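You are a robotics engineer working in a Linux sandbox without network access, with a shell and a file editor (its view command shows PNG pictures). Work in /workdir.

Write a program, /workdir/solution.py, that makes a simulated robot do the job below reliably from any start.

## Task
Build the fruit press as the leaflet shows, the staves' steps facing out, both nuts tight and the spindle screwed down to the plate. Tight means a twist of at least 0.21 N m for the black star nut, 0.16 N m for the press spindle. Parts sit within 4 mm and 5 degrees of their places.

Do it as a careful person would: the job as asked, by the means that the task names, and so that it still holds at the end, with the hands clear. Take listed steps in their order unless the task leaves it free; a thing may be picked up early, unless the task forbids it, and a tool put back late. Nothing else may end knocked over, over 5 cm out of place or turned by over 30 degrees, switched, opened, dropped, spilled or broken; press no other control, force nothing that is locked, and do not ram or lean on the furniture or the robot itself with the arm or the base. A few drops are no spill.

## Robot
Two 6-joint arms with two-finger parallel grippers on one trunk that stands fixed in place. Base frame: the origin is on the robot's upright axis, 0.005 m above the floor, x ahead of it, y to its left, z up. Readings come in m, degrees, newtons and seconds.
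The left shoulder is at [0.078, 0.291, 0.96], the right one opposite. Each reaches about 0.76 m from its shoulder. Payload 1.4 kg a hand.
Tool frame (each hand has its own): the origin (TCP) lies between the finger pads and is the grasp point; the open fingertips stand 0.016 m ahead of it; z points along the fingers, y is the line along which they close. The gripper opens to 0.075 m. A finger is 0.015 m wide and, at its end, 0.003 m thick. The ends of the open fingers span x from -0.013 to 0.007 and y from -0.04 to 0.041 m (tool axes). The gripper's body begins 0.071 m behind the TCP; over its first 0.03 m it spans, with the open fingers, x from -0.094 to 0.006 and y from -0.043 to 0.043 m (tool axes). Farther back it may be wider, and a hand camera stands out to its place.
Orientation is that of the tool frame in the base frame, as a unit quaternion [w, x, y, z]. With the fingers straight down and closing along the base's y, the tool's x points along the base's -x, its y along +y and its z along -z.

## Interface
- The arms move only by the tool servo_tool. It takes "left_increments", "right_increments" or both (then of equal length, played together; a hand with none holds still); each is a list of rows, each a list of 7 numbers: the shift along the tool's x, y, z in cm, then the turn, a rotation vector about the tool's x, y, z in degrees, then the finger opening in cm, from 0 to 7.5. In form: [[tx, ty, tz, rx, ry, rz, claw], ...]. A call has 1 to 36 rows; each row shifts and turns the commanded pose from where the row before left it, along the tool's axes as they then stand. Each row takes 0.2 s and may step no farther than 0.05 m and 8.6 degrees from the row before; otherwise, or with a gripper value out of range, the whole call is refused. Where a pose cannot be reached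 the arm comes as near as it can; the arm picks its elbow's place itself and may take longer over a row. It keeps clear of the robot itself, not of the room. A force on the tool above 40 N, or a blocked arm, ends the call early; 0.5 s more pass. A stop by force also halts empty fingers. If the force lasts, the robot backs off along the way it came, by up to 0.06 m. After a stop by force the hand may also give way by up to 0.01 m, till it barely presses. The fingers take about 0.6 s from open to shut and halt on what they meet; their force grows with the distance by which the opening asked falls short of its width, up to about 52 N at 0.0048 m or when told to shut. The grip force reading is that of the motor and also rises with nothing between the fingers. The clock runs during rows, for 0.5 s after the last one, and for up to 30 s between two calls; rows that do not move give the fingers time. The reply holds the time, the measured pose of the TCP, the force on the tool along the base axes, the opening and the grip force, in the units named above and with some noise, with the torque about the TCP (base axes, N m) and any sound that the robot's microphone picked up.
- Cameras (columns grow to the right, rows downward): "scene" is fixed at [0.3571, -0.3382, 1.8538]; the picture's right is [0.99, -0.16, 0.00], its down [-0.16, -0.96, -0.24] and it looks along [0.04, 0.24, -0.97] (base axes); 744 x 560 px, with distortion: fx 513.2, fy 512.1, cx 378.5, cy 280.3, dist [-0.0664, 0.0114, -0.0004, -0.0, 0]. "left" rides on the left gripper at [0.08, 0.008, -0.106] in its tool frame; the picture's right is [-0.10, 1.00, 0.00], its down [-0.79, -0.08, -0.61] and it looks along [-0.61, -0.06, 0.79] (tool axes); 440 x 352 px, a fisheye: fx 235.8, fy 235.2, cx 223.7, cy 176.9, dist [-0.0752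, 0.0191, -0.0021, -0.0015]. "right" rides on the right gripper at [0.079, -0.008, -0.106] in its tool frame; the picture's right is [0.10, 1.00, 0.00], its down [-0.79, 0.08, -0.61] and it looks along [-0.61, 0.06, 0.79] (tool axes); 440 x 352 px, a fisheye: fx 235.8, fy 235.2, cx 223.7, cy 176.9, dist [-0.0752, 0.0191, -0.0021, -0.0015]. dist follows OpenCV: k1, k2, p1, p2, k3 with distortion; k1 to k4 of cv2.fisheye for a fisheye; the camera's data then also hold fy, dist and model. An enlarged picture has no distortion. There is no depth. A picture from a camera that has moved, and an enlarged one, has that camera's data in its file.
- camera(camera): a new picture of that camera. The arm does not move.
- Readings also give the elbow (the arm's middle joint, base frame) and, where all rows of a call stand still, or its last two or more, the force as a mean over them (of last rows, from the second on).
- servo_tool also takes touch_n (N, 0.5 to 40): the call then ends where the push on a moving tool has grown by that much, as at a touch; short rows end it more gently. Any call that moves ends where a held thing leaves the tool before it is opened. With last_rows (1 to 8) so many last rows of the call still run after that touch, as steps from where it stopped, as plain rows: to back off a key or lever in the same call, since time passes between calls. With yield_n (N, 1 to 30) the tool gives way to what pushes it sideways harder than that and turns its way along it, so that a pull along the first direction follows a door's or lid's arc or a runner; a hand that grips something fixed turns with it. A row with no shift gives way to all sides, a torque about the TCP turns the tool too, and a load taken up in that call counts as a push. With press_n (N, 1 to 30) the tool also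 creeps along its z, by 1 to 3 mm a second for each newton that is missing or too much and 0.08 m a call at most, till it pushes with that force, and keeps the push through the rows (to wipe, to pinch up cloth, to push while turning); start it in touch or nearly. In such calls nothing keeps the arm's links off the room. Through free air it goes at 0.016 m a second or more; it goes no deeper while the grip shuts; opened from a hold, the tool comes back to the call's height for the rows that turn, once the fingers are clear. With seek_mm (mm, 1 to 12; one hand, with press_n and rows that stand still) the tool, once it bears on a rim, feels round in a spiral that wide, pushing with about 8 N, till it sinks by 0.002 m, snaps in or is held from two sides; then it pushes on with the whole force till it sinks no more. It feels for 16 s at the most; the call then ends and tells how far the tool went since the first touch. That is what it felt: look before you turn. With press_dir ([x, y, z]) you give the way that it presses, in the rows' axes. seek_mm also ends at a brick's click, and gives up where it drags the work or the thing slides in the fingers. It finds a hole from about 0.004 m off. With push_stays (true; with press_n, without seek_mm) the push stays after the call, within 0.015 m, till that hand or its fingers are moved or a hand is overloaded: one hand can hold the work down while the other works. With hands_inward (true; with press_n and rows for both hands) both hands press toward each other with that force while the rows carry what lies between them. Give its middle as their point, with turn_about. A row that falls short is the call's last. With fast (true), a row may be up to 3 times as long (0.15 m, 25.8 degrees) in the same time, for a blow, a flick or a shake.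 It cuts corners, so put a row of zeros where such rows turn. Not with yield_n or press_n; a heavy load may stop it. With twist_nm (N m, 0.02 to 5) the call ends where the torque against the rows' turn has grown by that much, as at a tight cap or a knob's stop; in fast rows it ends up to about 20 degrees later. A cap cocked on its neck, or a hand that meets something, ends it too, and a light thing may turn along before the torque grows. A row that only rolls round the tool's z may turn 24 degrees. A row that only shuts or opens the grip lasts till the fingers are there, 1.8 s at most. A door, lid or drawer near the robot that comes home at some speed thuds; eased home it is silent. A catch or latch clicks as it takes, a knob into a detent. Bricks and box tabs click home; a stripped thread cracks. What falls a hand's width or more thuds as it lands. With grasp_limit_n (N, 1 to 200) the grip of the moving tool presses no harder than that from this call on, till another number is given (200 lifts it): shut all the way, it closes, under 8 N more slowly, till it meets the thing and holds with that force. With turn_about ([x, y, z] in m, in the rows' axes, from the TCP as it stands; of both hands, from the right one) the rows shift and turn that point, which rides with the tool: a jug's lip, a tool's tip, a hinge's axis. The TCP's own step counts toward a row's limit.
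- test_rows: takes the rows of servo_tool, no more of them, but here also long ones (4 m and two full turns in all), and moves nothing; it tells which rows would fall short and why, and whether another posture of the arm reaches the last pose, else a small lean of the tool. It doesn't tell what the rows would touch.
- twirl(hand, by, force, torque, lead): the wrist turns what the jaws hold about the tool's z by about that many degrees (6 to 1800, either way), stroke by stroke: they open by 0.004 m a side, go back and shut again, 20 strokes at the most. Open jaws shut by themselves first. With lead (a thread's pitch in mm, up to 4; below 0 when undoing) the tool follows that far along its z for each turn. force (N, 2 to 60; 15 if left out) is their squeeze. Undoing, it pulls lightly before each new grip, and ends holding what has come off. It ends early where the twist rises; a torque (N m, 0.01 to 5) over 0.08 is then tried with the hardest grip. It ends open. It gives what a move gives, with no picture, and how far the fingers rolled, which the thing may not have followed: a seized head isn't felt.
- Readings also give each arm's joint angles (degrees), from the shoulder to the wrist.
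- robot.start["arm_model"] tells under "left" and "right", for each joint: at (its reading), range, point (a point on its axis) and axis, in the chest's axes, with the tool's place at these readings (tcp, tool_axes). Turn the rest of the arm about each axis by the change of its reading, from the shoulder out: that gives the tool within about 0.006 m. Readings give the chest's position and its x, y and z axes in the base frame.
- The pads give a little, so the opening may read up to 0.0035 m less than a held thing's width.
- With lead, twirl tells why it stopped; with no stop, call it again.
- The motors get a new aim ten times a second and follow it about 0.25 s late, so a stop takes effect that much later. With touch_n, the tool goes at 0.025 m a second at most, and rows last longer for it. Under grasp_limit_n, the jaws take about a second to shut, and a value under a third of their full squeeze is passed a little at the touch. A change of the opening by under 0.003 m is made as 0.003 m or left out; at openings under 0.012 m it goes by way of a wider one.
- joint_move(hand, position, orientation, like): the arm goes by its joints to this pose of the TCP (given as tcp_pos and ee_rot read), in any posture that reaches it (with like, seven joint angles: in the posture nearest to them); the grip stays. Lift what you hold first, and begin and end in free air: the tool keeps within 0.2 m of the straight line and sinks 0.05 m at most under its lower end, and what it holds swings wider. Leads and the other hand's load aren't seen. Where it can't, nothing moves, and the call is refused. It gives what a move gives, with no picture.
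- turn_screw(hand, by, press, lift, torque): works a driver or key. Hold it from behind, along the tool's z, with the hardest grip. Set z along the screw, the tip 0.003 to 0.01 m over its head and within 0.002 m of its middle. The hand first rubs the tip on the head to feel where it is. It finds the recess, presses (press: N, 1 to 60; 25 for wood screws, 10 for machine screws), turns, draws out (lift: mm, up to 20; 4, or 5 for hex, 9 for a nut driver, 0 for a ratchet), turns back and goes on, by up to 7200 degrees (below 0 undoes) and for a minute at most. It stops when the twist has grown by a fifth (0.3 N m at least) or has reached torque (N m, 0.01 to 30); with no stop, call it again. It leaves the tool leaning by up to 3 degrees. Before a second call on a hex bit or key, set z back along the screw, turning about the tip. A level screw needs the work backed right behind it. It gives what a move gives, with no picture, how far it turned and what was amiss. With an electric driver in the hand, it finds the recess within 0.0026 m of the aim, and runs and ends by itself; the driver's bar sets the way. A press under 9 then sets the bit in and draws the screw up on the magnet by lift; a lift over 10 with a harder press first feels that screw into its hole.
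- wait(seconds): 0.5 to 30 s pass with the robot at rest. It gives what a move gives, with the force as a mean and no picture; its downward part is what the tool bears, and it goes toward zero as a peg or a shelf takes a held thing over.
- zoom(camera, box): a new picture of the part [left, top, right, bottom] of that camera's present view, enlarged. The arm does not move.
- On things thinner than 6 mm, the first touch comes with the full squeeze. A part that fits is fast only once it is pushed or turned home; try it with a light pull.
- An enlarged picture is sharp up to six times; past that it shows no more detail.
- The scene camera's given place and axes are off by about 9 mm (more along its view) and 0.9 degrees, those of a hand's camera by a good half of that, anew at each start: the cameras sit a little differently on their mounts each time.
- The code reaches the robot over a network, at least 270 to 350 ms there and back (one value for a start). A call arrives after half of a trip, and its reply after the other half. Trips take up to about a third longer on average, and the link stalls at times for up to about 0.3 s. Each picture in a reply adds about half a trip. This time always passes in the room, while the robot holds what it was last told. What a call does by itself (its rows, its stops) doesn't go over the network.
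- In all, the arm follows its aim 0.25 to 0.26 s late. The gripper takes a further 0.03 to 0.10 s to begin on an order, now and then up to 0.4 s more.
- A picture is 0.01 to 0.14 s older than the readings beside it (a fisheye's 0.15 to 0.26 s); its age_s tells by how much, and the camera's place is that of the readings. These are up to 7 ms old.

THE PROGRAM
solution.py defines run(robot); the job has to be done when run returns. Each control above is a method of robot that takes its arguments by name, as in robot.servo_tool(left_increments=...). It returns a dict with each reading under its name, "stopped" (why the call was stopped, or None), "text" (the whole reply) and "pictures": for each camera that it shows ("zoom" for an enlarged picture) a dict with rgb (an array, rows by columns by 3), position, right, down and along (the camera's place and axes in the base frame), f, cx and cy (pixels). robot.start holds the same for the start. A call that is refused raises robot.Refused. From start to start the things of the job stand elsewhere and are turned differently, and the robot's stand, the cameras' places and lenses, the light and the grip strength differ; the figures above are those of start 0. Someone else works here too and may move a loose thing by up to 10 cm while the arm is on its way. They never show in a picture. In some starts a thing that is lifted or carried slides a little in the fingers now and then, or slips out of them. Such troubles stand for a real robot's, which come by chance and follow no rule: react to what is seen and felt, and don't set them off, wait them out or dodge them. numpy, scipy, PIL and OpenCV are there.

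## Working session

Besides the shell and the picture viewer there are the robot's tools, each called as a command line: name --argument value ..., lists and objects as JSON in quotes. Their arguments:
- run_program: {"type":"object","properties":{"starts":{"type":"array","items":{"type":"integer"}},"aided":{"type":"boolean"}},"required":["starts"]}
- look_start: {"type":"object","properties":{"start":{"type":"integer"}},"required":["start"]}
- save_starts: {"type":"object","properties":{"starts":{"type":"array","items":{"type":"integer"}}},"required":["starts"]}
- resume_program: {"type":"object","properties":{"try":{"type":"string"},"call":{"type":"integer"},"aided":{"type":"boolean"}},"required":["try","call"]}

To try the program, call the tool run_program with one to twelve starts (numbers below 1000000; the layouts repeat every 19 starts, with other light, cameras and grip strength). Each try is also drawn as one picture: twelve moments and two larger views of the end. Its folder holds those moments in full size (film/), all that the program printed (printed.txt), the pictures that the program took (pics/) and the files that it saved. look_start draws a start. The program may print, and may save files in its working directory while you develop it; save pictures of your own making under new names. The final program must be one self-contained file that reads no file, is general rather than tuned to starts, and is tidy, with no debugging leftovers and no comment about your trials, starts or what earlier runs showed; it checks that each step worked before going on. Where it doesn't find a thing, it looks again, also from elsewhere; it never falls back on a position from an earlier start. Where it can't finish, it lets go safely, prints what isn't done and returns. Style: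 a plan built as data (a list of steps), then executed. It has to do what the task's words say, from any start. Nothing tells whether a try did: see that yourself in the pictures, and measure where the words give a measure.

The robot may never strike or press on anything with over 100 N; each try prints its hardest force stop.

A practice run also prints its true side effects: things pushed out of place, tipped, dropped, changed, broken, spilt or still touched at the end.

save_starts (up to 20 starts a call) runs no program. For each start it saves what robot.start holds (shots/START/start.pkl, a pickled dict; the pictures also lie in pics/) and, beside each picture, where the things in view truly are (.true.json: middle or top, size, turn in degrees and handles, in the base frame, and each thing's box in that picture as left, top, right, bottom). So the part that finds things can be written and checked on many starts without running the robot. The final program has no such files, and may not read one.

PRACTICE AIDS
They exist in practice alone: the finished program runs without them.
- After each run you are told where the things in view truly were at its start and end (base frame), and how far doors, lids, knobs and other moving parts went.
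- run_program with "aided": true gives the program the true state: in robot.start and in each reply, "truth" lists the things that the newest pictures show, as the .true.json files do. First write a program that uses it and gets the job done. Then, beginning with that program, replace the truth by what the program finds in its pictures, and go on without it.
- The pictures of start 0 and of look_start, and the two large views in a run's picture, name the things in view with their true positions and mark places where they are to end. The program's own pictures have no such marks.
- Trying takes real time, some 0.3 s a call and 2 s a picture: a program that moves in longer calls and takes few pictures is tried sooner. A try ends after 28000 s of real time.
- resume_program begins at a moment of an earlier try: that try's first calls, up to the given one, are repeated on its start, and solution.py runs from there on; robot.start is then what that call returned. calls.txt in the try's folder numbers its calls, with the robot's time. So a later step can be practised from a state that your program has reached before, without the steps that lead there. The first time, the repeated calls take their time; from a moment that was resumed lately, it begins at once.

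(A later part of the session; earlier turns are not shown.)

```bash
cd /workdir && cat src/c_vision.py src/d_kin.py
```

```text
# ---------------------------------------------------------------- pictures and edge fitting

class Frame:
    """A pose that hangs on a parent frame (None: the robot's base frame); it may carry a mesh."""

    def __init__(self, local, parent=None, mesh=None):
        self.local, self.parent, self.mesh = local, parent, mesh

    @property
    def T(self):
        return self.local if self.parent is None else self.parent.T @ self.local

    def put(self, T, parent=None):
        self.parent, self.local = parent, T if parent is None else inv(parent.T) @ T

    def chain(self):
        return [self] + (self.parent.chain() if self.parent else [])


class Belief:
    """The joint covariance of the errors of some frames (shifts along and turns about their own axes)."""

    def __init__(self):
        self.slots, self.P = {}, np.zeros((0, 0))

    def loosen(self, frame, mm, degrees, axes=None, keep=1.0):
        """Add doubt about a frame, given in its own axes or in those of the pose `axes`."""
        if frame not in self.slots:
            self.slots[frame] = slice(len(self.P), len(self.P) + 6)
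            self.P = np.pad(self.P, (0, 6))
        slot = self.slots[frame]
        self.P[slot] *= keep
        self.P[:, slot] *= keep
        spread = np.r_[np.ones(3) * mm * MM, np.ones(3) * degrees * DEG]
        A = (np.eye(6) if axes is None else adjoint(inv(frame.T) @ axes)) * spread
        self.P[slot, slot] += A @ A.T
        return self

    def reset(self, frame, mm, degrees, axes=None):
        return self.loosen(frame, mm, degrees, axes, keep=0.0)

    def link(self, frame, other):
        """How the errors move `frame` against `other`, in the axes of `frame`."""
        A, back = np.zeros((6, len(self.P))), inv(frame.T)
        mine, theirs = set(frame.chain()), set(other.chain())
        for part in (mine ^ theirs) & self.slots.keys():
            A[:, self.slots[part]] = adjoint(back @ part.T) * (1 if part in mine else -1)
        return A

    def doubt(self, frame, other, point=(0, 0, 0)):
        """The deviation (m) of a point of `frame` against `other`."""
        A = (adjoint(inv(pose(point))) @ self.link(frame, other))[:3]
        return np.sqrt(np.trace(A @ self.P @ A.T))

    def move(self, step):
        for frame, slot in self.slots.items():
            if step[slot].any():
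                frame.local = frame.local @ pose(step[slot][:3], step[slot][3:])

    def draw(self, rng):
        spread, axes = np.linalg.eigh(self.P)
        return axes @ (np.sqrt(np.maximum(spread - 1e-12, 0)) * rng.normal(size=len(spread))) * (np.diag(self.P) > 0)

    def save(self):
        return self.P.copy(), [frame.local for frame in self.slots]

    def restore(self, saved):
        self.P = saved[0].copy()
        for frame, local in zip(self.slots, saved[1]):
            frame.local = local


def log_colours(rgb, gain=1, blur=0.7):
    """Brightness, red over green and green over blue, all as logarithms."""
    r, g, b = np.log(cv2.GaussianBlur(rgb * np.float32(gain), (0, 0), blur) / 150 + 0.08).transpose(2, 0, 1)
    return np.dstack([(r + g + b) / 3, r - g, g - b])


def white_balance(pixels):
    """The channel gains that bring the commonest green among the pixels, the table's, to its usual value."""
    pixels = pixels[::len(pixels) // 1500 + 1].astype(np.float32)
    r, g, b = np.log(pixels + 12).T
    green = (2 * g - r - b > 0.14) & (r < g + 0.02) & (r > g - 0.3) & (b < g + 0.02) & (g > 4.2)
    if green.sum() < 20:
        return None
    tone = np.c_[g / 0.3, (r - g) / 0.03, (g - b) / 0.04][green]
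    alike = np.abs(tone[:, None] - tone[::5]).max(2) < 1
    return np.float32([133, 152, 130]) / np.median(pixels[green][alike[:, alike.sum(0).argmax()]], 0)


def sample(image, uv):
    flat = uv.reshape(-1, 2).astype(np.float32)
    count = len(flat)
    flat = np.pad(flat, ((0, 256 - count % 256), (0, 0))).reshape(-1, 256, 2)
    out = cv2.remap(image, flat, None, cv2.INTER_LINEAR, borderMode=cv2.BORDER_REPLICATE)
    return out.reshape((-1,) + image.shape[2:])[:count].reshape(uv.shape[:-1] + image.shape[2:])


class View:
    """An enlarged (undistorted) picture and the frame of the camera that took it."""

    def __init__(self, picture, camera, gain):
        self.camera, self.rgb = camera, picture["rgb"]
        self.f, self.middle = picture["f"], np.array([picture["cx"], picture["cy"]]) - 0.5
        self.size = np.array(self.rgb.shape[1::-1])
        self.colour, self.blockers = log_colours(self.rgb, gain), []

    def pixels(self, local):
        return self.f * local[..., :2] / np.maximum(local[..., 2:], 1e-3) + self.middle

    def project(self, points):
        return self.pixels(apply(inv(self.camera.T), points))

    def inside(self, uv, border=0):
        return np.all((uv >= border) & (uv <= self.size - 1 - border), -1)

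    def rays(self, uv):
        return np.concatenate([(uv - self.middle) / self.f, np.ones(uv.shape[:-1] + (1,))], -1)

    def disc(self, body):
        """The direction to a body, the angle that it spans from there, and its depth."""
        centre = apply(inv(self.camera.T) @ body.T, body.mesh.centre)
        share = body.mesh.radius / norm(centre)
        return unit(centre), np.arcsin(share) if share < 1 else np.pi, centre[2]

    def shows(self, body):
        way, span, _ = self.disc(body)
        rays = unit(self.rays(self.size * np.array([(0.5, 0.5), (0, 0), (0, 1), (1, 0), (1, 1)])))
        return np.arccos(min(way @ rays[0], 1)) < span + np.arccos((rays @ rays[0]).min())

    def overlap(self, a, b):
        (way_a, span_a, _), (way_b, span_b, _) = self.disc(a), self.disc(b)
        return np.arccos(min(way_a @ way_b, 1)) < span_a + span_b

    def on_level(self, uv, height):
        T = self.camera.T
        d = self.rays(uv) @ T[:3, :3].T
        return T[:3, 3] + d * (height - T[2, 3]) / np.minimum(d[..., 2:], -1e-3)


class Rendering:
    """The bodies as a view should see them."""

    def __init__(self, view, bodies):
        self.view, self.placed = view, {}
        to_camera = inv(view.camera.T)
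        parts = [(np.zeros((0, 3, 3)), np.zeros((0, 3)), np.zeros(0, int), np.zeros(0, int))]
        for number, body in enumerate(bodies):
            mesh, T = body.mesh, to_camera @ body.T
            points, normals = apply(T, mesh.points), mesh.normals @ T[:3, :3].T
            corners = points[mesh.faces]
            front = (corners[:, 0] * normals).sum(1) < 0
            self.placed[body] = number, T, front
            shown = front & (corners[..., 2].max(1) > 0.002)
            parts.append((corners[shown], normals[shown], mesh.material[shown], np.full(shown.sum(), number)))
        corners, self.normals, self.material, self.owner = (np.concatenate(p) for p in zip(*parts))
        self.offset = (corners[:, 0] * self.normals).sum(1)
        self.rims = np.cross(corners, np.roll(corners, -1, 1))
        uv, behind = view.pixels(corners), 1e6 * (corners[..., 2:].min(1) < 0.002)
        self.low, self.high = uv.min(1) - behind, uv.max(1) + behind
        self.material, self.owner = np.r_[self.material, UNKNOWN], np.r_[self.owner, -1]
        self.normals, self.offset = np.vstack([self.normals, np.zeros(3)]), np.r_[self.offset, 1]

    def cast(self, uv):
        """The nearest triangle (-1 for none) and its depth under each pixel."""
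        order = np.argsort(uv[:, 0])
        first = np.searchsorted(uv[order, 0], self.low[:, 0])
        count = np.searchsorted(uv[order, 0], self.high[:, 0]) - first
        t = np.repeat(np.arange(len(first)), count)
        p = order[np.arange(len(t)) + np.repeat(first - np.cumsum(count) + count, count)]
        near = (uv[p, 1] >= self.low[t, 1]) & (uv[p, 1] <= self.high[t, 1])
        t, p = t[near], p[near]
        rays = self.view.rays(uv)
        hit = (np.einsum("nij,nj->ni", self.rims[t], rays[p]) <= 0).all(1)
        t, p = t[hit], p[hit]
        z = self.offset[t] / np.minimum((rays[p] * self.normals[t]).sum(1), -1e-9)
        far_first = np.argsort(-z)
        face, depth = np.full(len(uv), -1), np.full(len(uv), np.inf)
        face[p[far_first]], depth[p[far_first]] = t[far_first], z[far_first]
        return face, depth

    def edges(self, body, most=350):
        """Visible edge points of a body: place and direction in its frame, and the material on each side."""
        mesh, view = body.mesh, self.view
        number, T, front = self.placed[body]
        facing = front[mesh.sides].sum(1)
        ends = mesh.points[mesh.edges[(facing == 1) | (mesh.crease & (facing == 2))]]
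        seen = apply(T, ends.reshape(-1, 3)).reshape(-1, 2, 3)
        length = np.minimum(norm(np.diff(view.pixels(seen), axis=1)[:, 0], axis=1), 600) * (seen[..., 2].min(1) > 0.01)
        total = np.r_[0, np.cumsum(length)]
        along = np.arange(1.5, total[-1], max(3.0, total[-1] / 6000))
        k = np.searchsorted(total, along) - 1
        way = ends[k, 1] - ends[k, 0]
        points = ends[k, 0] + way * ((along - total[k]) / length[k])[:, None]
        keep = np.flatnonzero(view.inside(view.pixels(apply(T, points)), 4))
        keep = keep[::len(keep) // (3 * most) + 1]
        points, way = points[keep], unit(way[keep])
        local, uv, across = edge_pixels(view, T, points, way)
        face, depth = self.cast(np.vstack([uv, uv - 1.6 * across, uv + 1.6 * across]))
        (_, a, b), (z, za, zb) = face.reshape(3, -1), np.minimum(depth, 9).reshape(3, -1)
        flat = ((self.material[a] == self.material[b]) & ((self.normals[a] * self.normals[b]).sum(1) > 0.93)
                & (np.abs(za - zb) < 0.004))
        fold = ((self.normals[b] - self.normals[a])[:, :2] * across).sum(1)
        on_both = np.all([np.abs((local * self.normals[s]).sum(1) - self.offset[s]) < 0.001 for s in (a, b)], 0)
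        hued = np.isin(self.material[[a, b]], (TABLE, WOOD, RED)).all(0) & (self.material[a] != self.material[b])
        groove = on_both & (fold < -0.3) & ~hued
        keep = np.flatnonzero((z > local[:, 2] - 0.0008) & ~flat & ~groove
                              & ((self.owner[a] == number) | (self.owner[b] == number)))
        keep = keep[np.linspace(0, len(keep) - 1, min(most, len(keep))).astype(int)]
        return points[keep], way[keep], self.material[a[keep]], self.material[b[keep]]


def edge_pixels(view, T, points, way):
    local = apply(T, points)
    uv = view.pixels(local)
    d = unit(view.pixels(local + 1e-4 * way @ T[:3, :3].T) - uv)
    return local, uv, np.c_[-d[:, 1], d[:, 0]]


# Ranges of the three log colours for each material, as seen next to the table's green.
LOOKS = np.array([
    [(-9, 9), (-9, 9), (-9, 9)],
    [(-1.0, 0.4), (-0.16, -0.085), (0.10, 0.20)],
    [(-1.5, 0.4), (0.10, 0.28), (0.17, 0.44)],
    [(-2.1, 0.1), (0.40, 1.50), (-0.07, 0.20)],
    [(-2.8, -0.42), (-0.11, 0.06), (-0.09, 0.09)],
    [(-0.7, 0.7), (-0.16, 0.16), (-0.06, 0.19)],
    [(-0.5, 0.7), (-0.05, 0.02), (-0.04, 0.06)],
    [(-1.2, 0.5), (0.00, 0.25), (0.38, 1.50)],
    [(-2.2, -0.15), (-0.05, 0.04), (-0.18, 0.01)],
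], np.float32)
SOFTNESS = np.float32([0.2, 0.035, 0.05])


def likeness(colour, material):
    """How much colours look like a material, from 0 to 1."""
    low, high = LOOKS[material, :, 0], LOOKS[material, :, 1]
    off = (np.maximum(low - colour, 0) + np.maximum(colour - high, 0)) / SOFTNESS
    return np.exp(-0.5 * (off * off).sum(-1))


class Edges:
    """A body's edge points in one view, and the picture's edges that each might be."""

    def __init__(self, rendering, body, reach, most):
        self.view, self.body = rendering.view, body
        self.points, self.way, a, b = rendering.edges(body, most)
        _, self.uv, self.across = edge_pixels(self.view, self.to_camera(), self.points, self.way)
        steps = np.arange(-reach - 3, reach + 4)
        line = sample(self.view.colour, self.uv[:, None] + steps[:, None] * self.across[:, None])
        plain = a == b
        dark = np.isin(a, (BLACK, GREY, STEEL, WHITE)) | np.isin(b, (BLACK, GREY, STEEL, WHITE))
        gain = np.where((plain | dark)[:, None], np.float32([1, 1.5, 1]), np.float32([0.25, 2, 1]))
        level = np.exp(line[..., :1])
        slope = np.dstack([(level[:, 4:-2] - level[:, 2:-4]) / level.mean(1, keepdims=True), line[:, 4:-2, 1:] - line[:, 2:-4, 1:]])
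        strength = norm(slope * gain[:, None], axis=2)
        fits = []
        for side, own, other in ((line[:, :-6], a, b), (line[:, 6:], b, a)):
            unknown = (own == UNKNOWN)[:, None]
            like = likeness(side, np.where(own == UNKNOWN, other, own)[:, None])
            fits.append(np.where(unknown, 1 - 0.7 * like, 0.08 + 0.92 * like))
        left, mid, right = strength[:, :-2], strength[:, 1:-1], strength[:, 2:]
        score = (mid >= left) * (mid > right) * mid ** 2 / (mid ** 2 + np.where(plain, 0.1, 0.16)[:, None] ** 2)
        score = score * (fits[0] * fits[1])[:, 1:-1]
        place = steps[4:-4] + 0.5 * (right - left) / np.maximum(2 * mid - left - right, 1e-6)
        best = np.argsort(-score, 1)[:, :4]
        self.score, self.place = np.take_along_axis(score, best, 1), np.take_along_axis(place, best, 1)
        self.worth = np.where(plain, 0.35, 1.0)

    def to_camera(self):
        return inv(self.view.camera.T) @ self.body.T

    def match(self, spread):
        """For each point: its place in the camera's frame, the pixels to go and how sure that is."""
        local = apply(self.to_camera(), self.points)
        gap = self.place - ((self.view.pixels(local) - self.uv) * self.across).sum(1)[:, None]
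        weight = self.score * np.exp(-0.5 * np.minimum((gap / spread) ** 2, 60))
        total = weight.sum(1)
        return local, (weight * gap).sum(1) / (total + 1e-20), total / (total + 0.12)

    def agreement(self, spread):
        return (self.match(spread)[2] * self.worth).sum(), self.worth.sum()

    def jacobian(self, local):
        """Pixels that each point moves across its edge for a small move of the body."""
        push = np.c_[self.across, -(self.across * local[:, :2]).sum(1) / local[:, 2]] * self.view.f / local[:, 2:]
        push = push @ self.to_camera()[:3, :3]
        return np.c_[push, np.cross(self.points, push)]


Fit = namedtuple("Fit", "quality count")
GOOD_FIT, POOR_FIT = 0.62, 0.42


def fit(belief, views, bodies, scenery=(), reach=0.006, most=300, guess=0.0):
    """Update the belief till the bodies' edges, which may be `reach` off, lie on those of the pictures.

    Gives for each body the share of its visible edges that were found, and how many are visible.
    """
    moved, found = np.zeros(len(belief.P)) + guess, []
    belief.move(moved)
    for width in [reach / 2.2 ** k for k in range(8) if reach / 2.2 ** k > 0.0012] + [0.0005]:
        found = []
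        for view in views:
            shown = [body for body in bodies if view.shows(body)]
            everything = dict.fromkeys([*bodies, *scenery, *view.blockers])
            rendering = shown and Rendering(view, [b for b in everything if any(view.overlap(b, s) for s in shown)])
            for body in shown:
                scale = view.f / max(view.disc(body)[2], 0.08)
                pixels = float(np.clip(width * scale, 2, 45))
                edges = Edges(rendering, body, int(1.3 * pixels) + 3, most if width < 0.003 else most // 2)
                if len(edges.points) > 5:
                    found.append((edges, pixels, 0.0003 * scale))
        if not found:
            break
        A = np.vstack([belief.link(edges.body, edges.view.camera) for edges, _, _ in found])
        PA = belief.P @ A.T
        S, H, g = A @ PA, np.zeros((len(A), len(A))), np.zeros(len(A))
        for shrink in (0.7, 0.6, 0.5, 0.45, 0.4):
            for k, (edges, pixels, rough) in zip(range(0, len(A), 6), found):
                spread = max(pixels * shrink, 0.9)
                local, gap, sure = edges.match(spread)
                J = edges.jacobian(local)
                weight = sure * edges.worth / ((spread ** 2 + rough ** 2) * (2 + len(gap) / 40))
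                H[k:k + 6, k:k + 6], g[k:k + 6] = J.T @ (J * weight[:, None]), J.T @ (weight * gap)
            gain = PA @ inv(np.eye(len(A)) + H @ S)
            step = gain @ (g + H @ A @ moved) - moved
            belief.move(step)
            moved += step
    else:
        P = belief.P - gain @ H @ PA.T
        belief.P = (P + P.T) / 2
    DEBUG_FIT(views, found)  # DEV
    sums = {b: np.sum([e.agreement(max(1.5, r)) for e, _, r in found if e.body is b] + [(0, 1e-9)], 0) for b in bodies}
    return {body: Fit(hits / count, count) for body, (hits, count) in sums.items()}


def best_fit(belief, views, bodies, scenery, reach, tries):
    """Fit from several first guesses till one agrees well; the belief stays as it was if none does."""
    rng, before = np.random.default_rng(0), belief.save()
    best = 0.0, before
    for attempt in range(tries):
        result = fit(belief, views, bodies, scenery, reach, guess=belief.draw(rng) if attempt else 0.0)
        quality = min((f.quality for f in result.values() if f.count > 15), default=0.0)
        LOG("   fit", len(views), *[(round(f.quality, 2).item(), int(f.count)) for f in result.values()])  # DEV
        if quality > best[0]:
            best = quality, belief.save()
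        belief.restore(before)
        if best[0] > GOOD_FIT - 0.02 * attempt:
            break
    if best[0] > POOR_FIT:
        belief.restore(best[1])
    return best[0]


class Eye:
    """One of the robot's cameras."""

    def __init__(self, robot, name, frame):
        picture = robot.start["pictures"][name]
        self.robot, self.name, self.frame = robot, name, frame
        self.size = np.array(picture["rgb"].shape[1::-1])
        self.focal = np.array([picture["f"], picture.get("fy", picture["f"])])
        self.middle = np.array([picture["cx"], picture["cy"]])
        self.fisheye, self.bend = picture.get("model") == "fisheye", picture.get("dist", (0, 0))[:2]
        w, h = self.size // 6
        gain = white_balance(cv2.blur(picture["rgb"], (4, 4))[h:-h, w:-w].reshape(-1, 3))
        self.gain = np.ones(3) if gain is None else gain

    def pixels(self, local):
        off = norm(local[..., :2], axis=-1, keepdims=True) + 1e-9
        angle = np.minimum(np.arctan2(off, local[..., 2:]), 1.4 if self.fisheye else 1.0)
        r = angle if self.fisheye else np.tan(angle)
        return local[..., :2] / off * r * (1 + self.bend[0] * r ** 2 + self.bend[1] * r ** 4) * self.focal + self.middle

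    def zoom(self, low, high):
        box = [int(v) for v in (*low, *high)]
        return View(self.robot.zoom(camera=self.name, box=box)["pictures"]["zoom"], self.frame, self.gain)

    def tiles(self, points):
        """Enlarged views that together show the points, as far as they are in sight."""
        uv = self.pixels(apply(inv(self.frame.T), points))
        limit = self.size * (1, 0.6 if self.fisheye else 1)
        uv = uv[np.all((uv > 0) & (uv < limit), 1)]
        if len(uv) < 10:
            return []
        low, span = uv.min(0), np.maximum(np.ptp(uv, axis=0), 40)
        count = np.ceil(span / 230)
        return [self.zoom(np.maximum(low + span * k / count - 22, 0), np.minimum(low + span * (k + 1) / count + 22, self.size))
                for k in grid(*map(np.arange, count))]

    def at(self, points, margin=0.01):
        """An enlarged view of the points, or None if they are out of sight."""
        local = apply(inv(self.frame.T), points)
        uv = self.pixels(local)
        uv = uv[np.all((uv > 0) & (uv < self.size), 1)]
        if len(uv) < 0.25 * len(local):
            return None
        half = np.ptp(uv, axis=0) / 2 + margin * self.focal / norm(local.mean(0))
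        half = np.maximum(half, max(self.size[0] / 12, 0.7 * half.max()))
        centre = (uv.min(0) + uv.max(0)) / 2
        return self.zoom(np.maximum(centre - half, 0), np.minimum(centre + half, self.size))


def camera_pose(picture):
    u, _, v = np.linalg.svd(np.array([picture["right"], picture["down"], picture["along"]]).T)
    return pose(picture["position"], u @ v)


# ---------------------------------------------------------------- kinematics, in the frame of an arm's shoulder

SHOULDER = {"left": np.array([0.06, 0.3, 0.957]), "right": np.array([0.06, -0.3, 0.957])}
READING_ROOT = {hand: pose([*place[:2], 0.96]) for hand, place in SHOULDER.items()}
MIRROR = {"left": np.array([-1, 1, 1, 1, -1, -1]), "right": np.ones(6)}
READING_ZERO = np.array([0, 0, 0, 0, 90, 0]) * DEG
JOINT_RANGE = np.array([[-140, -85, 20, -89, -89, -119], [140, 115, 172, 89, 89, 119]]) * DEG
OFFSET, UPPER, FORE, FORE_BEND, WRIST = 0.02, 0.264, 0.25225, 13.76 * DEG, 0.074
TCP = np.array([0.044, 0, 0.1663])
JOINT_AXES = (2, 1, 1, 1, 0, 2)
JOINT_PLACES = np.array([0 * Z, OFFSET * X, UPPER * Z, FORE * rot(-FORE_BEND * Y)[:, 2], WRIST * Z, 0 * Z])


def links(q):
    """The poses of the six links and of the tool."""
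    T, out = np.eye(4), []
    for axis, place, angle in zip(JOINT_AXES, JOINT_PLACES, np.moveaxis(q, -1, 0)):
        T = T @ poses(place, axis_turn(axis, angle))
        out.append(T)
    return np.array(out + [T @ pose(TCP)])


def forward(q):
    return links(q)[-1]


def jacobian(chain, point):
    """How a point that rides on the tool shifts and turns with each joint."""
    axes = chain[range(6), :3, JOINT_AXES]
    return np.c_[np.cross(axes, point - chain[:6, :3, 3]), axes].T


def inverse(T):
    """Joint angles for tool poses; a pose out of reach gives a straight elbow, which is out of range."""
    R = T[..., :3, :3]
    centre = T[..., :3, 3] - R @ TCP
    yaw = bearing(centre)
    R = axis_turn(2, -yaw) @ R
    total = np.arctan2(R[..., 0, 2], R[..., 2, 2]) % (2 * np.pi)
    swing = -np.arcsin(np.clip(R[..., 1, 2], -1, 1))
    roll = np.arctan2(R[..., 1, 0], R[..., 1, 1])
    out = norm(centre[..., :2], axis=-1) - OFFSET - WRIST * np.sin(total)
    up = centre[..., 2] - WRIST * np.cos(total)
    bend = np.arccos(np.clip((out ** 2 + up ** 2 - UPPER ** 2 - FORE ** 2) / (2 * UPPER * FORE), -1, 1))
    shoulder = np.arctan2(out, up) - np.arctan2(FORE * np.sin(bend), UPPER + FORE * np.cos(bend))
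    elbow = bend + FORE_BEND
    return np.stack([yaw, shoulder, elbow, total - shoulder - elbow, swing, roll], -1)


def awkwardness(q):
    """A cost that grows toward the joints' ends, and is infinite where too little room is left to steer."""
    room = np.minimum(q - JOINT_RANGE[0], JOINT_RANGE[1] - q) / DEG
    cost = (np.maximum(1 - room / [30, 30, 30, 20, 45, 25], 0) ** 2 * [1, 1, 2, 1, 3, 1]).sum(-1)
    return np.where((room > [3, 3, 4, 4, 10, 4]).all(-1), cost, np.inf)


def weight_torque(q):
    chain = links(q)
    masses = ((1, 1.3, JOINT_PLACES[2] / 2), (2, 1.0, JOINT_PLACES[3] / 2), (3, 0.45, JOINT_PLACES[4] / 2),
              (5, 1.15, (0.007, 0, 0.066)))
    return sum(-9.81 * mass * jacobian(chain, apply(chain[k], at))[2] * (np.arange(6) <= k) for k, mass, at in masses)


def read_pose(reading, hand):
    w, x, y, z = reading[hand + "_ee_rot"]
    return pose(reading[hand + "_tcp_pos"], Rotation.from_quat([x, y, z, w]).as_matrix())


def read_joints(reading, hand):
    """The motors' angles, sharpened with the finer readings of the tool's and the elbow's places."""
    q = (np.delete(reading[hand + "_joint angles"], 2) * DEG - READING_ZERO) * MIRROR[hand]
    chain, T = READING_ROOT[hand] @ links(q), read_pose(reading, hand)
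    tool, elbow = chain[6, :3, 3], chain[2, :3, 3]
    J = np.vstack([jacobian(chain, tool), jacobian(chain, elbow)[:3] * (np.arange(6) < 2), np.eye(6)])
    miss = np.r_[T[:3, 3] - tool, rotvec(T[:3, :3] @ chain[6, :3, :3].T), reading[hand + "_elbow"] - elbow, np.zeros(6)]
    weight = 1 / np.repeat([0.1, 0.9, 0.3, 0.6, 0.6], 3)
    return q + np.linalg.lstsq(J * weight[:, None], miss * weight, rcond=None)[0]
```

```bash
cd /workdir && cat src/e_arm.py src/f_plan.py
```

```text
# ---------------------------------------------------------------- an arm with soft, sticky joints

STIFFNESS = np.array([80, 80, 80, 10, 10, 10])
TRAIL = np.array([0.3, 0.3, 0.3, 0.75, 0.75, 0.75])
FRICTION = np.array([0.55, 1.5, 0.95, 1.25, 1.3, 0.85]) * DEG
JERK = np.array([0.12, 0.3, 0.35, 0.14, 0.12, 0.12]) * DEG
SAG = np.array([0, 0.035, 0.035, 0.22, 0.2, 0]) * DEG
JOINT_SETS = np.array(list(itertools.product((0, 1), repeat=6))[1:])
WIDE_OPEN = 0.075


class Trouble(Exception):
    """A step did not work out."""


class Stopped(Trouble):
    """The robot ended a move early."""


def finger_mesh(side):
    return Mesh([loft([[(x0, side * a, z), (x1, side * a, z), (x1, side * b, z), (x0, side * b, z)]
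                       for z, x0, x1, a, b in FINGER], BLACK)])


def arm_balls():
    """Balls that cover an arm with some room to spare: link, finger side, x, y, z and radius."""
    balls = []
    for z in (14.8, 10, 4, -3, -11, -20, -31, -43, -55):
        x0, x1, inner, outer = (np.interp(-z, -FINGER[:, 0], FINGER[:, k]) for k in range(1, 5))
        r = (outer - inner) / 2
        for x, side in grid(np.linspace(x0 + r, x1 - r, int((x1 - x0) / (5 + 1.5 * r)) + 1), (-1, 1)):
            balls.append((6, side, x, side * (inner + r), z, r + max(-z, 0) / 20))
    balls += [(6, 0, x, y, -76, 21) for x, y in grid((-80, -56, -32, -8), (-36, -12, 12, 36))]
    balls += [(6, 0, -44, 0, z, 39) for z in (-110, -145, -180)]
    balls += [(6, 0, x, 0, -115, 16) for x in (10, 35, 60)] + [(6, 0, 88, y, -115, 26) for y in (-7, 7)]
    balls += [(3, 0, 0, 0, 0, 52), (3, 0, -55, 0, 74, 50), (3, 0, -45, 0, 30, 45)]
    balls += [(2, 0, -60, 0, z, 55) for z in range(50, 251, 50)] + [(2, 0, -15, 0, 0, 70)]
    balls += [(1, 0, 0, 0, z, 45) for z in (170, 220)]
    balls = np.array(balls)
    return balls[:, 0].astype(int), balls[:, 1], balls[:, 2:5] * MM, balls[:, 5] * MM


BALL_LINK, BALL_SIDE, BALL_PLACE, BALL_RADIUS = arm_balls()
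FINGER_MESHES = [finger_mesh(side) for side in (-1, 1)]
GRIPPER_MESH = Mesh([box(-95, 8, -50, 50, -92, -59, UNKNOWN), column([(33, -200), (33, -92)], UNKNOWN, 10, (-44, 0)),
                     box(-15, 105, -20, 20, -132, -109, UNKNOWN)])
LINK_MESHES = [Mesh([solid]) for solid in (
    column([(52, -65), (52, 45)], UNKNOWN, 10), box(-38, 38, -48, 48, -35, 300, UNKNOWN),
    box(-100, -15, -42, 42, -30, 280, UNKNOWN), box(-90, 38, -40, 40, -38, 108, UNKNOWN))] + [None, None]


class Arm:
    """Where an arm truly is, as far as the cameras have shown, and how to bring it somewhere in spite of friction."""

    def __init__(self, robot, hand, belief):
        self.robot, self.hand, self.belief = robot, hand, belief
        self.root = link = Frame(pose(SHOULDER[hand], -0.8 * DEG * Y))
        belief.loosen(link, (9, 9, 4), (0.3, 0.4, 0.3))
        self.links = []
        for axis, doubt, mesh in zip(JOINT_AXES, (0.7, 0.4, 0.4, 2.5, 1.8, 2.2), LINK_MESHES):
            link = Frame(pose(), Frame(pose(), link), mesh)
            belief.loosen(link, 0, doubt * np.eye(3)[axis])
            self.links.append(link)
        self.flange = Frame(pose(TCP), link)
        self.tool = Frame(pose(), self.flange, GRIPPER_MESH)
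        self.fingers = [Frame(pose(), self.tool, mesh) for mesh in FINGER_MESHES]
        self.bodies = [*self.links[:4], self.tool, *self.fingers]
        mount = inv(read_pose(robot.start, hand)) @ camera_pose(robot.start["pictures"][hand])
        self.eye = Eye(robot, hand, Frame(mount, self.tool))
        belief.loosen(self.flange, 1, 0.3).loosen(self.eye.frame, 5, 0.5)
        self.q = self.aim = read_joints(robot.start, hand)
        self.opening = self.width = min(robot.start[hand + "_width"], WIDE_OPEN)
        self.lag, self.kick = np.array([FRICTION, FRICTION]), np.zeros((2, 6))
        self.held = None
        self.note(robot.start)

    def give(self):
        torque = STIFFNESS * (self.aim - self.q) - weight_torque(self.q)
        return -0.17 * DEG * np.tanh(torque / 0.3) - SAG * torque

    def note(self, reading):
        q = read_joints(reading, self.hand)
        keep = np.exp(-norm(q - self.q) / (40 * DEG) - 0.02)
        self.q, self.width = q, reading[self.hand + "_width"]
        for link, axis, place, angle in zip(self.links, JOINT_AXES, JOINT_PLACES, q + self.give()):
            link.parent.local = poses(place, axis_turn(axis, angle))
        for finger, side in zip(self.fingers, (-1, 1)):
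            finger.local = pose(side * self.width / 2 * Y)
        play, fresh = keep * twist(self.tool.local), np.sqrt(1 - keep ** 2)
        self.tool.local = pose(play[:3], play[3:])
        self.belief.loosen(self.tool, 0.7 * fresh, 0.15 * fresh, keep=keep)

    def offsets(self):
        return self.give() + [rotvec(link.local[:3, :3])[axis] for link, axis in zip(self.links, JOINT_AXES)]

    def solve(self, T):
        """The joint readings at which the tool truly has these poses."""
        return inverse(inv(self.root.T) @ T @ (inv(self.flange.local) @ pose(TCP))) - self.offsets()

    def toward(self, T):
        """As solve, but exact for poses near the present one."""
        return self.q + self.solve(T) - self.solve(self.tool.T)

    def chain(self, q):
        chain = self.root.T @ links(q + self.offsets())
        chain[6] = chain[5] @ self.flange.local
        return chain

    def balls(self, chain, opening):
        T = np.moveaxis(chain[BALL_LINK], 0, -3)
        places = BALL_PLACE + np.multiply.outer(opening, BALL_SIDE[:, None] * Y / 2)
        return np.einsum("...ij,...j->...i", T[..., :3, :3], places) + T[..., :3, 3]

    def distance(self, points, within):
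        centres = self.balls(self.chain(self.q), self.width)
        reach = within[:, None] + 0.085
        near = np.all((points > centres.min(0) - reach) & (points < centres.max(0) + reach), 1)
        distance = within.copy()
        distance[near] = (cdist(points[near], centres) - BALL_RADIUS - 0.015).min(1)
        return distance

    def strain(self, force, point, q):
        """How far the motors' aims must lead for the tool to exert a force at one of its points."""
        chain = self.chain(q)
        return force @ jacobian(chain, apply(chain[6], point))[:3] / STIFFNESS

    def burden(self, q):
        if self.held is None:
            return np.zeros(6)
        return self.strain(9.81 * self.held.kind.mass * Z, apply(self.held.local, self.held.mesh.centre), q)

    def send(self, aims, **options):
        rows = []
        for aim in np.clip(aims, *JOINT_RANGE):
            step = twist(inv(forward(self.aim)) @ forward(aim))
            count = int(max(norm(step[:3]) / 0.046, norm(step[3:]) / (8 * DEG))) + 1
            way = forward(np.linspace(self.aim, aim, count + 1))
            for A, B in zip(way, way[1:]):
                rows.append([*(twist(inv(A) @ B) / np.repeat([0.01, DEG], 3)).tolist(), float(self.opening * 100)])
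            self.aim = aim
        for k in range(0, len(rows), 36):
            reading = self.robot.servo_tool(**{self.hand + "_increments": rows[k:k + 36]}, **options)
            if reading["stopped"]:
                self.regain(reading)
                raise Stopped(reading["stopped"])
        self.note(reading)

    def regain(self, reading):
        """After a stop the motors' aim is unknown: set it to where the arm stands."""
        self.aim = read_joints(reading, self.hand)
        T = READING_ROOT[self.hand] @ forward(self.aim)
        with contextlib.suppress(self.robot.Refused):
            reading = self.robot.joint_move(hand=self.hand, position=T[:3, 3].tolist(),
                                            orientation=np.roll(Rotation.from_matrix(T[:3, :3]).as_quat(), 1).tolist(),
                                            like=list(reading[self.hand + "_joint angles"]))
        self.note(reading)

    def follow(self, path, learn=True, extra=0.0, **options):
        """Go along joint angles, one set a row, leading each joint by its friction; then ease off."""
        path = np.vstack([self.q, path])
        speed = np.diff(path, axis=0)
        way = np.clip(speed / (0.04 * DEG), -1, 1)
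        burden = np.linspace(self.burden(path[0]), self.burden(path[-1]), len(speed))
        aims = path[1:] + way * np.where(way > 0, *self.lag) + burden + extra
        self.send([*(aims + TRAIL * speed), aims[-1], aims[-1], path[-1] + burden[-1]], **options)
        if learn:
            steady = (np.abs(way[-3:].mean(0)) > 0.99) & (np.abs(speed[-3:].sum(0)) > 0.3 * DEG)
            short = np.clip((path[-1] - self.q) * way[-1] * steady, -DEG, DEG)
            self.lag[(way[-1] < 0).astype(int), range(6)] += 0.45 * short
            self.lag = np.clip(self.lag, 0.3 * FRICTION, 2 * FRICTION)

    def travel(self, waypoints):
        path = [self.q]
        for goal in waypoints:
            start = path[-1]
            way = forward(np.linspace(start, goal, 5))
            steps = np.array([twist(inv(A) @ B) for A, B in zip(way, way[1:])])
            count = int(max(norm(steps[:, :3], axis=1).sum() / 0.03, norm(steps[:, 3:], axis=1).sum() / (5.2 * DEG))) + 3
            t = np.linspace(0, 1, count)[1:, None]
            path += list(start + (goal - start) * t * t * (3 - 2 * t))
        self.follow(path[1:])

    def glide(self, T, step=0.006, learn=True):
        """Move the tool along a straight line."""
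        start = self.tool.T
        move = twist(inv(start) @ T)
        count = int(max(norm(move[:3]) / step, norm(move[3:]) / (2 * DEG))) + 2
        way = np.array([start @ pose(t * move[:3], t * move[3:]) for t in np.linspace(0, 1, count)[1:]])
        self.follow(self.toward(way), learn)

    def nudge(self, change):
        """Turn joints by small angles; the smallest are made by a short pulse, which jerks less than a steady pull."""
        start, way, size = self.q, np.sign(change), np.abs(change)
        slot, small = ((way < 0).astype(int), range(6)), size < 0.5 * DEG
        rest = start + change + self.burden(start)
        pull = rest + way * self.lag[slot] * ~small
        pulse = pull + way * (1.45 * self.lag[slot] + self.kick[slot] + size) * small
        self.send([pull] * (0 if small.all() else 3) + [pulse, rest])
        short = np.clip(size - (self.q - start) * way, -0.7 * DEG, 0.7 * DEG)
        stuck = short > 0.7 * size
        self.kick[slot] = np.clip(self.kick[slot] + (short + 0.08 * DEG * stuck) * small, -0.6 * FRICTION, 0.9 * DEG)
        self.lag[slot] = np.clip(self.lag[slot] + 0.45 * short * ~small, 0.3 * FRICTION, 2 * FRICTION)

    def settle(self, T, point=(0, 0, 0), mm=(1, 1, 1.5), degrees=(1.5, 1.5, 1.5), tries=10):
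        """Bring the tool to a pose, judged at one of its points, with the joints that move most finely."""
        weight = 1 / np.r_[np.multiply(mm, MM), np.multiply(degrees, DEG)]
        for left in range(tries, -1, -1):
            now = self.tool.T
            miss = weight * np.r_[apply(T, point) - apply(now, point), rotvec(T[:3, :3] @ now[:3, :3].T)]
            LOG("   settle", miss / weight / np.repeat([MM, DEG], 3))  # DEV
            if norm(miss) < 1 or not left:
                return norm(miss)
            J = weight[:, None] * jacobian(self.chain(self.q), apply(now, point))
            used = J * JOINT_SETS[:, None]
            changes = np.linalg.solve(used.transpose(0, 2, 1) @ used + np.eye(6) / (12 * DEG) ** 2, (miss @ used)[..., None])[..., 0]
            rest = norm(changes @ J.T - miss, axis=1)
            roughness = JOINT_SETS @ (norm(J, axis=0) * JERK) ** 2
            self.nudge(changes[np.argmin(roughness + rest ** 2 + 1e3 * np.maximum(rest - 0.75, 0))])

    def grip(self, opening, squeeze=200):
        self.opening = float(np.clip(opening, 0, WIDE_OPEN))
        self.send([self.aim] * 2, grasp_limit_n=squeeze)

    def relax(self):
        self.send([self.q + self.burden(self.q)])


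# ---------------------------------------------------------------- planning

class Thing(Frame):
    """Something in the room."""

    def __init__(self, kind, T, parent):
        super().__init__(T, None, kind.mesh)
        self.kind = kind
        self.put(T, parent)

    def skin(self):
        return apply(self.T, self.kind.skin)

    def centre(self):
        return apply(self.T, self.mesh.centre)

    def distance(self, points, within):
        """The distance of points from the thing, where that is less than `within`."""
        near = cdist([self.centre()], points)[0] < self.mesh.radius + within
        distance = within.copy()
        if near.any():
            distance[near] = self.kind.distance(apply(inv(self.T), points[near]))
        return distance


def room(points, obstacles, radius=0.0, enough=0.03):
    """The least gap between the obstacles and each set of balls."""
    radius = np.broadcast_to(radius, points.shape[:-1]).ravel()
    distance = within = radius + enough
    for obstacle in obstacles:
        distance = np.minimum(distance, obstacle.distance(points.reshape(-1, 3), within))
    return (distance - radius).reshape(points.shape[:-1]).min(-1)


def clearance(arm, q, obstacles, opening=None):
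    """The least gap round an arm in each posture: with what it holds, or empty at another opening."""
    chain = arm.chain(q)
    gap = room(arm.balls(chain, max(arm.width, arm.opening) if opening is None else opening), obstacles, BALL_RADIUS)
    if opening is None and arm.held:
        gap = np.minimum(gap, room(apply(chain[6] @ arm.held.local, arm.held.kind.skin), obstacles))
    return gap


def raised(arm, q, height):
    """A posture with the tool higher up, and otherwise much the same."""
    for _ in range(6):
        chain = arm.chain(q)
        J = jacobian(chain, chain[6, :3, 3]) * np.repeat([1, 0.1], 3)[:, None]
        q = np.clip(q + np.linalg.solve(J.T @ J + 4e-4 * np.eye(6), J[2] * height / 6), *(JOINT_RANGE + [[3 * DEG], [-3 * DEG]]))
    return q


def route(arm, goal, obstacles):
    """Waypoints in joint space that keep clear of the obstacles, or None."""
    ends = np.array([arm.q, goal])
    tight = np.minimum(clearance(arm, ends, obstacles), 0.022) - 0.002
    if tight[1] < -0.006:
        return None
    span = np.array([0.5, 0.5, 0.4, 0.24, 0.17, 0.1])
    nodes = [*ends, *[raised(arm, q, h) for q in (*ends, ends.mean(0)) for h in (0.04, 0.09, 0.16, 0.26)]]
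    rng = np.random.default_rng(0)
    for extra in (0, 40):
        nodes += [nodes[k % 14] + rng.normal(0, 18 * DEG, 6) for k in range(extra)]
        points = np.array([q for k, q in enumerate(nodes) if k < 2 or (
            (q > JOINT_RANGE[0]).all() and (q < JOINT_RANGE[1]).all() and clearance(arm, q, obstacles) > 0.008)])
        cost = cdist(points * span, points * span) + 0.05
        known = set()
        while True:
            length, before = dijkstra(cost, indices=1, return_predecessors=True)
            if length[0] > 100:
                break
            way = [0]
            while way[-1] != 1:
                way.append(before[way[-1]])
            legs = [leg for leg in zip(way, way[1:]) if leg not in known]
            if not legs:
                return points[way[1:]]
            a, b = legs[0]
            q = np.linspace(points[a], points[b], int(cost[a, b] / 0.012))
            needed = np.minimum((tight + 0.2 * cdist(q * span, ends * span)).min(1), 0.02)
            if (clearance(arm, q, obstacles) < needed).any():
                cost[a, b] = cost[b, a] = 1000
            known.add((a, b))
    return None


def viewpoints(arm, target, obstacles, distances, rolls=(0,)):
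    """Free postures from which the hand's camera sees a point beside its fingers, and where the camera then is."""
    heading, slant, distance, roll = grid(np.arange(0, 360, 15) * DEG, np.arange(10, 75, 12) * DEG, distances, rolls).T
    sight = tool_axes(heading, slant, roll * DEG)
    place = target - sight[:, :, 2] * distance[:, None]
    q = arm.solve(poses(place, sight @ rot(14 * DEG * Y)) @ pose(-arm.eye.frame.local[:3, 3]))
    easy = np.flatnonzero(awkwardness(q) < 0.8)
    free = easy[clearance(arm, q[easy], obstacles, WIDE_OPEN) > 0.025]
    return q[free], place[free]


KEY_BALLS = (BALL_LINK == 6) & ((BALL_PLACE[:, 2] > 0.014) | (BALL_PLACE[:, 0] > 0.08) | (BALL_PLACE[:, 2] < -0.17))
LIFT = [pose(0.04 * Z)]
Carry = namedtuple("Carry", "thing arm grasp to goal")


def rough_costs(world, kind, places):
    """For each place of a part, the cost of each grasp with each arm, heeding only the joints and the table."""
    tools = places[:, None] @ kind.grasps
    costs = np.full((len(places), 2, len(kind.grasps)), np.inf)
    down = tools[..., 2, 2] < 0.2
    for k, arm in enumerate(world.arms):
        costs[:, k][down] = awkwardness(arm.solve(tools[down]))
    some = np.isfinite(costs).any(1)
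    low = np.zeros(some.shape, bool)
    low[some] = room(apply(tools[some], BALL_PLACE[KEY_BALLS]), [world.table], BALL_RADIUS[KEY_BALLS]) < 0
    return np.where(low[:, None], np.inf, costs + kind.costs)


def true_costs(world, kind, place, rough, gap, moves, obstacles):
    """The costs at one place, with the fingers `gap` off the part and room for the given moves from there."""
    costs = np.full(rough.shape, np.inf)
    others = [thing for thing in obstacles if thing is not world.table]
    for k, arm in enumerate(world.arms):
        some = np.flatnonzero(np.isfinite(rough[k]))
        q = arm.solve(np.array([UPRIGHT, *moves])[:, None] @ place @ kind.grasps[some])
        cost = awkwardness(q).max(0) + kind.costs[some]
        some, q, cost = some[cost < np.inf], q[:, cost < np.inf], cost[cost < np.inf]
        balls = arm.balls(arm.chain(q), np.minimum(kind.widths[some] + 2 * gap, WIDE_OPEN))
        spare = room(balls, others, BALL_RADIUS, 0.01).min(0)
        clear = room(balls[0], [world.table, Thing(kind, place, None)], BALL_RADIUS, 0.01) > 0
        costs[k, some] = np.where(clear & (spare > 0), cost + 2 * (1 - spare / 0.01) ** 2, np.inf)
    return costs


def free_places(world, kind, obstacles):
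    """Poses in which a part can be put down on the table for a while."""
    spots = apply(world.table.T, grid(np.arange(-0.32, 0.1, 0.035), np.arange(-0.56, 0.57, 0.035), [0.0]))
    reach = cdist(spots[:, :2], [arm.root.T[:2, 3] for arm in world.arms]).min(1)
    others = [thing for thing in obstacles if thing is not world.table]
    spare = room(spots[:, None] + 0.01 * Z, others, enough=0.13)
    chosen = []
    for k in np.argsort(np.abs(reach - 0.42) / 4 - spare):
        if 0.25 < reach[k] < 0.68 and spare[k] > 0.035 and all(norm(spots[k] - spot) > 0.045 for spot in chosen):
            chosen.append(spots[k])
    yaws = np.arange(0, 359 / kind.turns, 45 if kind.turns == 1 else 22.5) * DEG
    places = np.array([yawed(yaw, spot) @ rest for spot in chosen[:50] for yaw in yaws for rest in kind.rests[:3]]).reshape(-1, 4, 4)
    skins = apply(places, kind.skin)
    on_top = (np.abs(apply(inv(world.table.T), skins)[..., :2]) < (0.345, 0.62)).all((1, 2))
    return places[on_top & (room(skins, others) > 0.015)]


def cheapest(starts, spots, goals):
    """The best way from a start to a goal by up to two spots: its cost, the rows that it uses and its first hold."""
    to_go = [goals.min(0)]
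    for _ in range(2 if len(spots) else 0):
        to_go.append((spots + (spots + to_go[-1]).min(1, keepdims=True)).min(0) + 3)
    totals = starts + np.array(to_go)[:, None]
    hops, start, first = np.unravel_index(totals.argmin(), totals.shape)
    rows, hold = [start], first
    for onward in to_go[:hops][::-1]:
        spot = (spots[:, hold] + (spots + onward).min(1)).argmin()
        hold = (spots[spot] + onward).argmin()
        rows.append(len(starts) + spot)
    return totals.min(), rows + [len(starts) + len(spots) + goals[:, hold].argmin()], first


def plan_carry(world, parts, goals, moves, bias=0.0):
    """The first carry on the best way to bring one of some like parts to one of the goals, or None.

    `moves` lead from a goal to where the hand must also be able to go; `bias` is added to the goals' costs.
    """
    kind, best = parts[0].kind, (np.inf, None)
    rest = [thing for thing in world.things if [thing] != parts]
    for by_table in (False, True):
        places = np.array([*[part.T for part in parts], *(free_places(world, kind, rest) if by_table else []), *goals])
        a, b = len(parts), len(places) - len(goals)
        costs, checked = rough_costs(world, kind, places) + 0.3, set()
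        flat = costs.reshape(len(places), -1)
        for _ in range(120):
            total, rows, hold = cheapest(flat[:a], flat[a:b], flat[b:] + np.reshape(bias, (-1, 1)))
            if total == np.inf:
                break
            if checked.issuperset(rows):
                arm, grasp = divmod(hold, len(kind.grasps))
                carry = Carry(parts[rows[0]], world.arms[arm], grasp, places[rows[1]], rows[1] - b if len(rows) == 2 else None)
                LOG("  plan", kind.name, round(total, 2), rows, carry.arm.hand, grasp, "lean", round(LEANS[grasp % len(LEANS)] / DEG), len(checked))  # DEV
                best = min(best, (total, carry), key=lambda option: option[0])
                break
            for row in set(rows) - checked:
                obstacles = [thing for thing in world.things if thing is not parts[row]] if row < a else rest
                gap, ways = (0.005, LIFT) if row < a else (0.012, LIFT) if row < b else (0.003, moves)
                costs[row] = true_costs(world, kind, places[row], costs[row], gap, ways, obstacles)
                checked.add(row)
        if best[0] < 4.5:
            break
    return best[1]


def filling_costs(world, kind, places, moves):
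    """For each place, the cost of filling all others afterwards: a part that is in can block the way to the next."""
    options = []
    for place, rough in zip(places, rough_costs(world, kind, places)):
        costs = true_costs(world, kind, place, rough, 0.003, moves, [t for t in world.things if t not in world.loose(kind)])
        option = []
        for arm, cost in zip(world.arms, costs):
            some = np.isfinite(cost)
            balls = arm.balls(arm.chain(arm.solve(place @ kind.grasps[some])), kind.widths[some] + 0.006)
            spare = [room(balls, [Thing(kind, other, None)] * (other != place).any().item(), BALL_RADIUS, 0.01) for other in places]
            option.append(np.array([cost[some], *spare]))
        options.append(np.hstack(option))
    count = len(places)
    to_go = np.zeros(2 ** count)
    for filled in range(2 ** count - 2, 0, -1):
        present = np.array([filled >> k & 1 for k in range(count)], bool)
        ways = []
        for k in np.flatnonzero(~present):
            spare = options[k][1:][present].min(0)
            cost = np.where(spare > 0, options[k][0] + 2 * (1 - spare / 0.01) ** 2, np.inf)
            ways.append(cost.min(initial=50) + to_go[filled | 1 << k])
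        to_go[filled] = min(ways)
    return to_go[1 << np.arange(count)]
```

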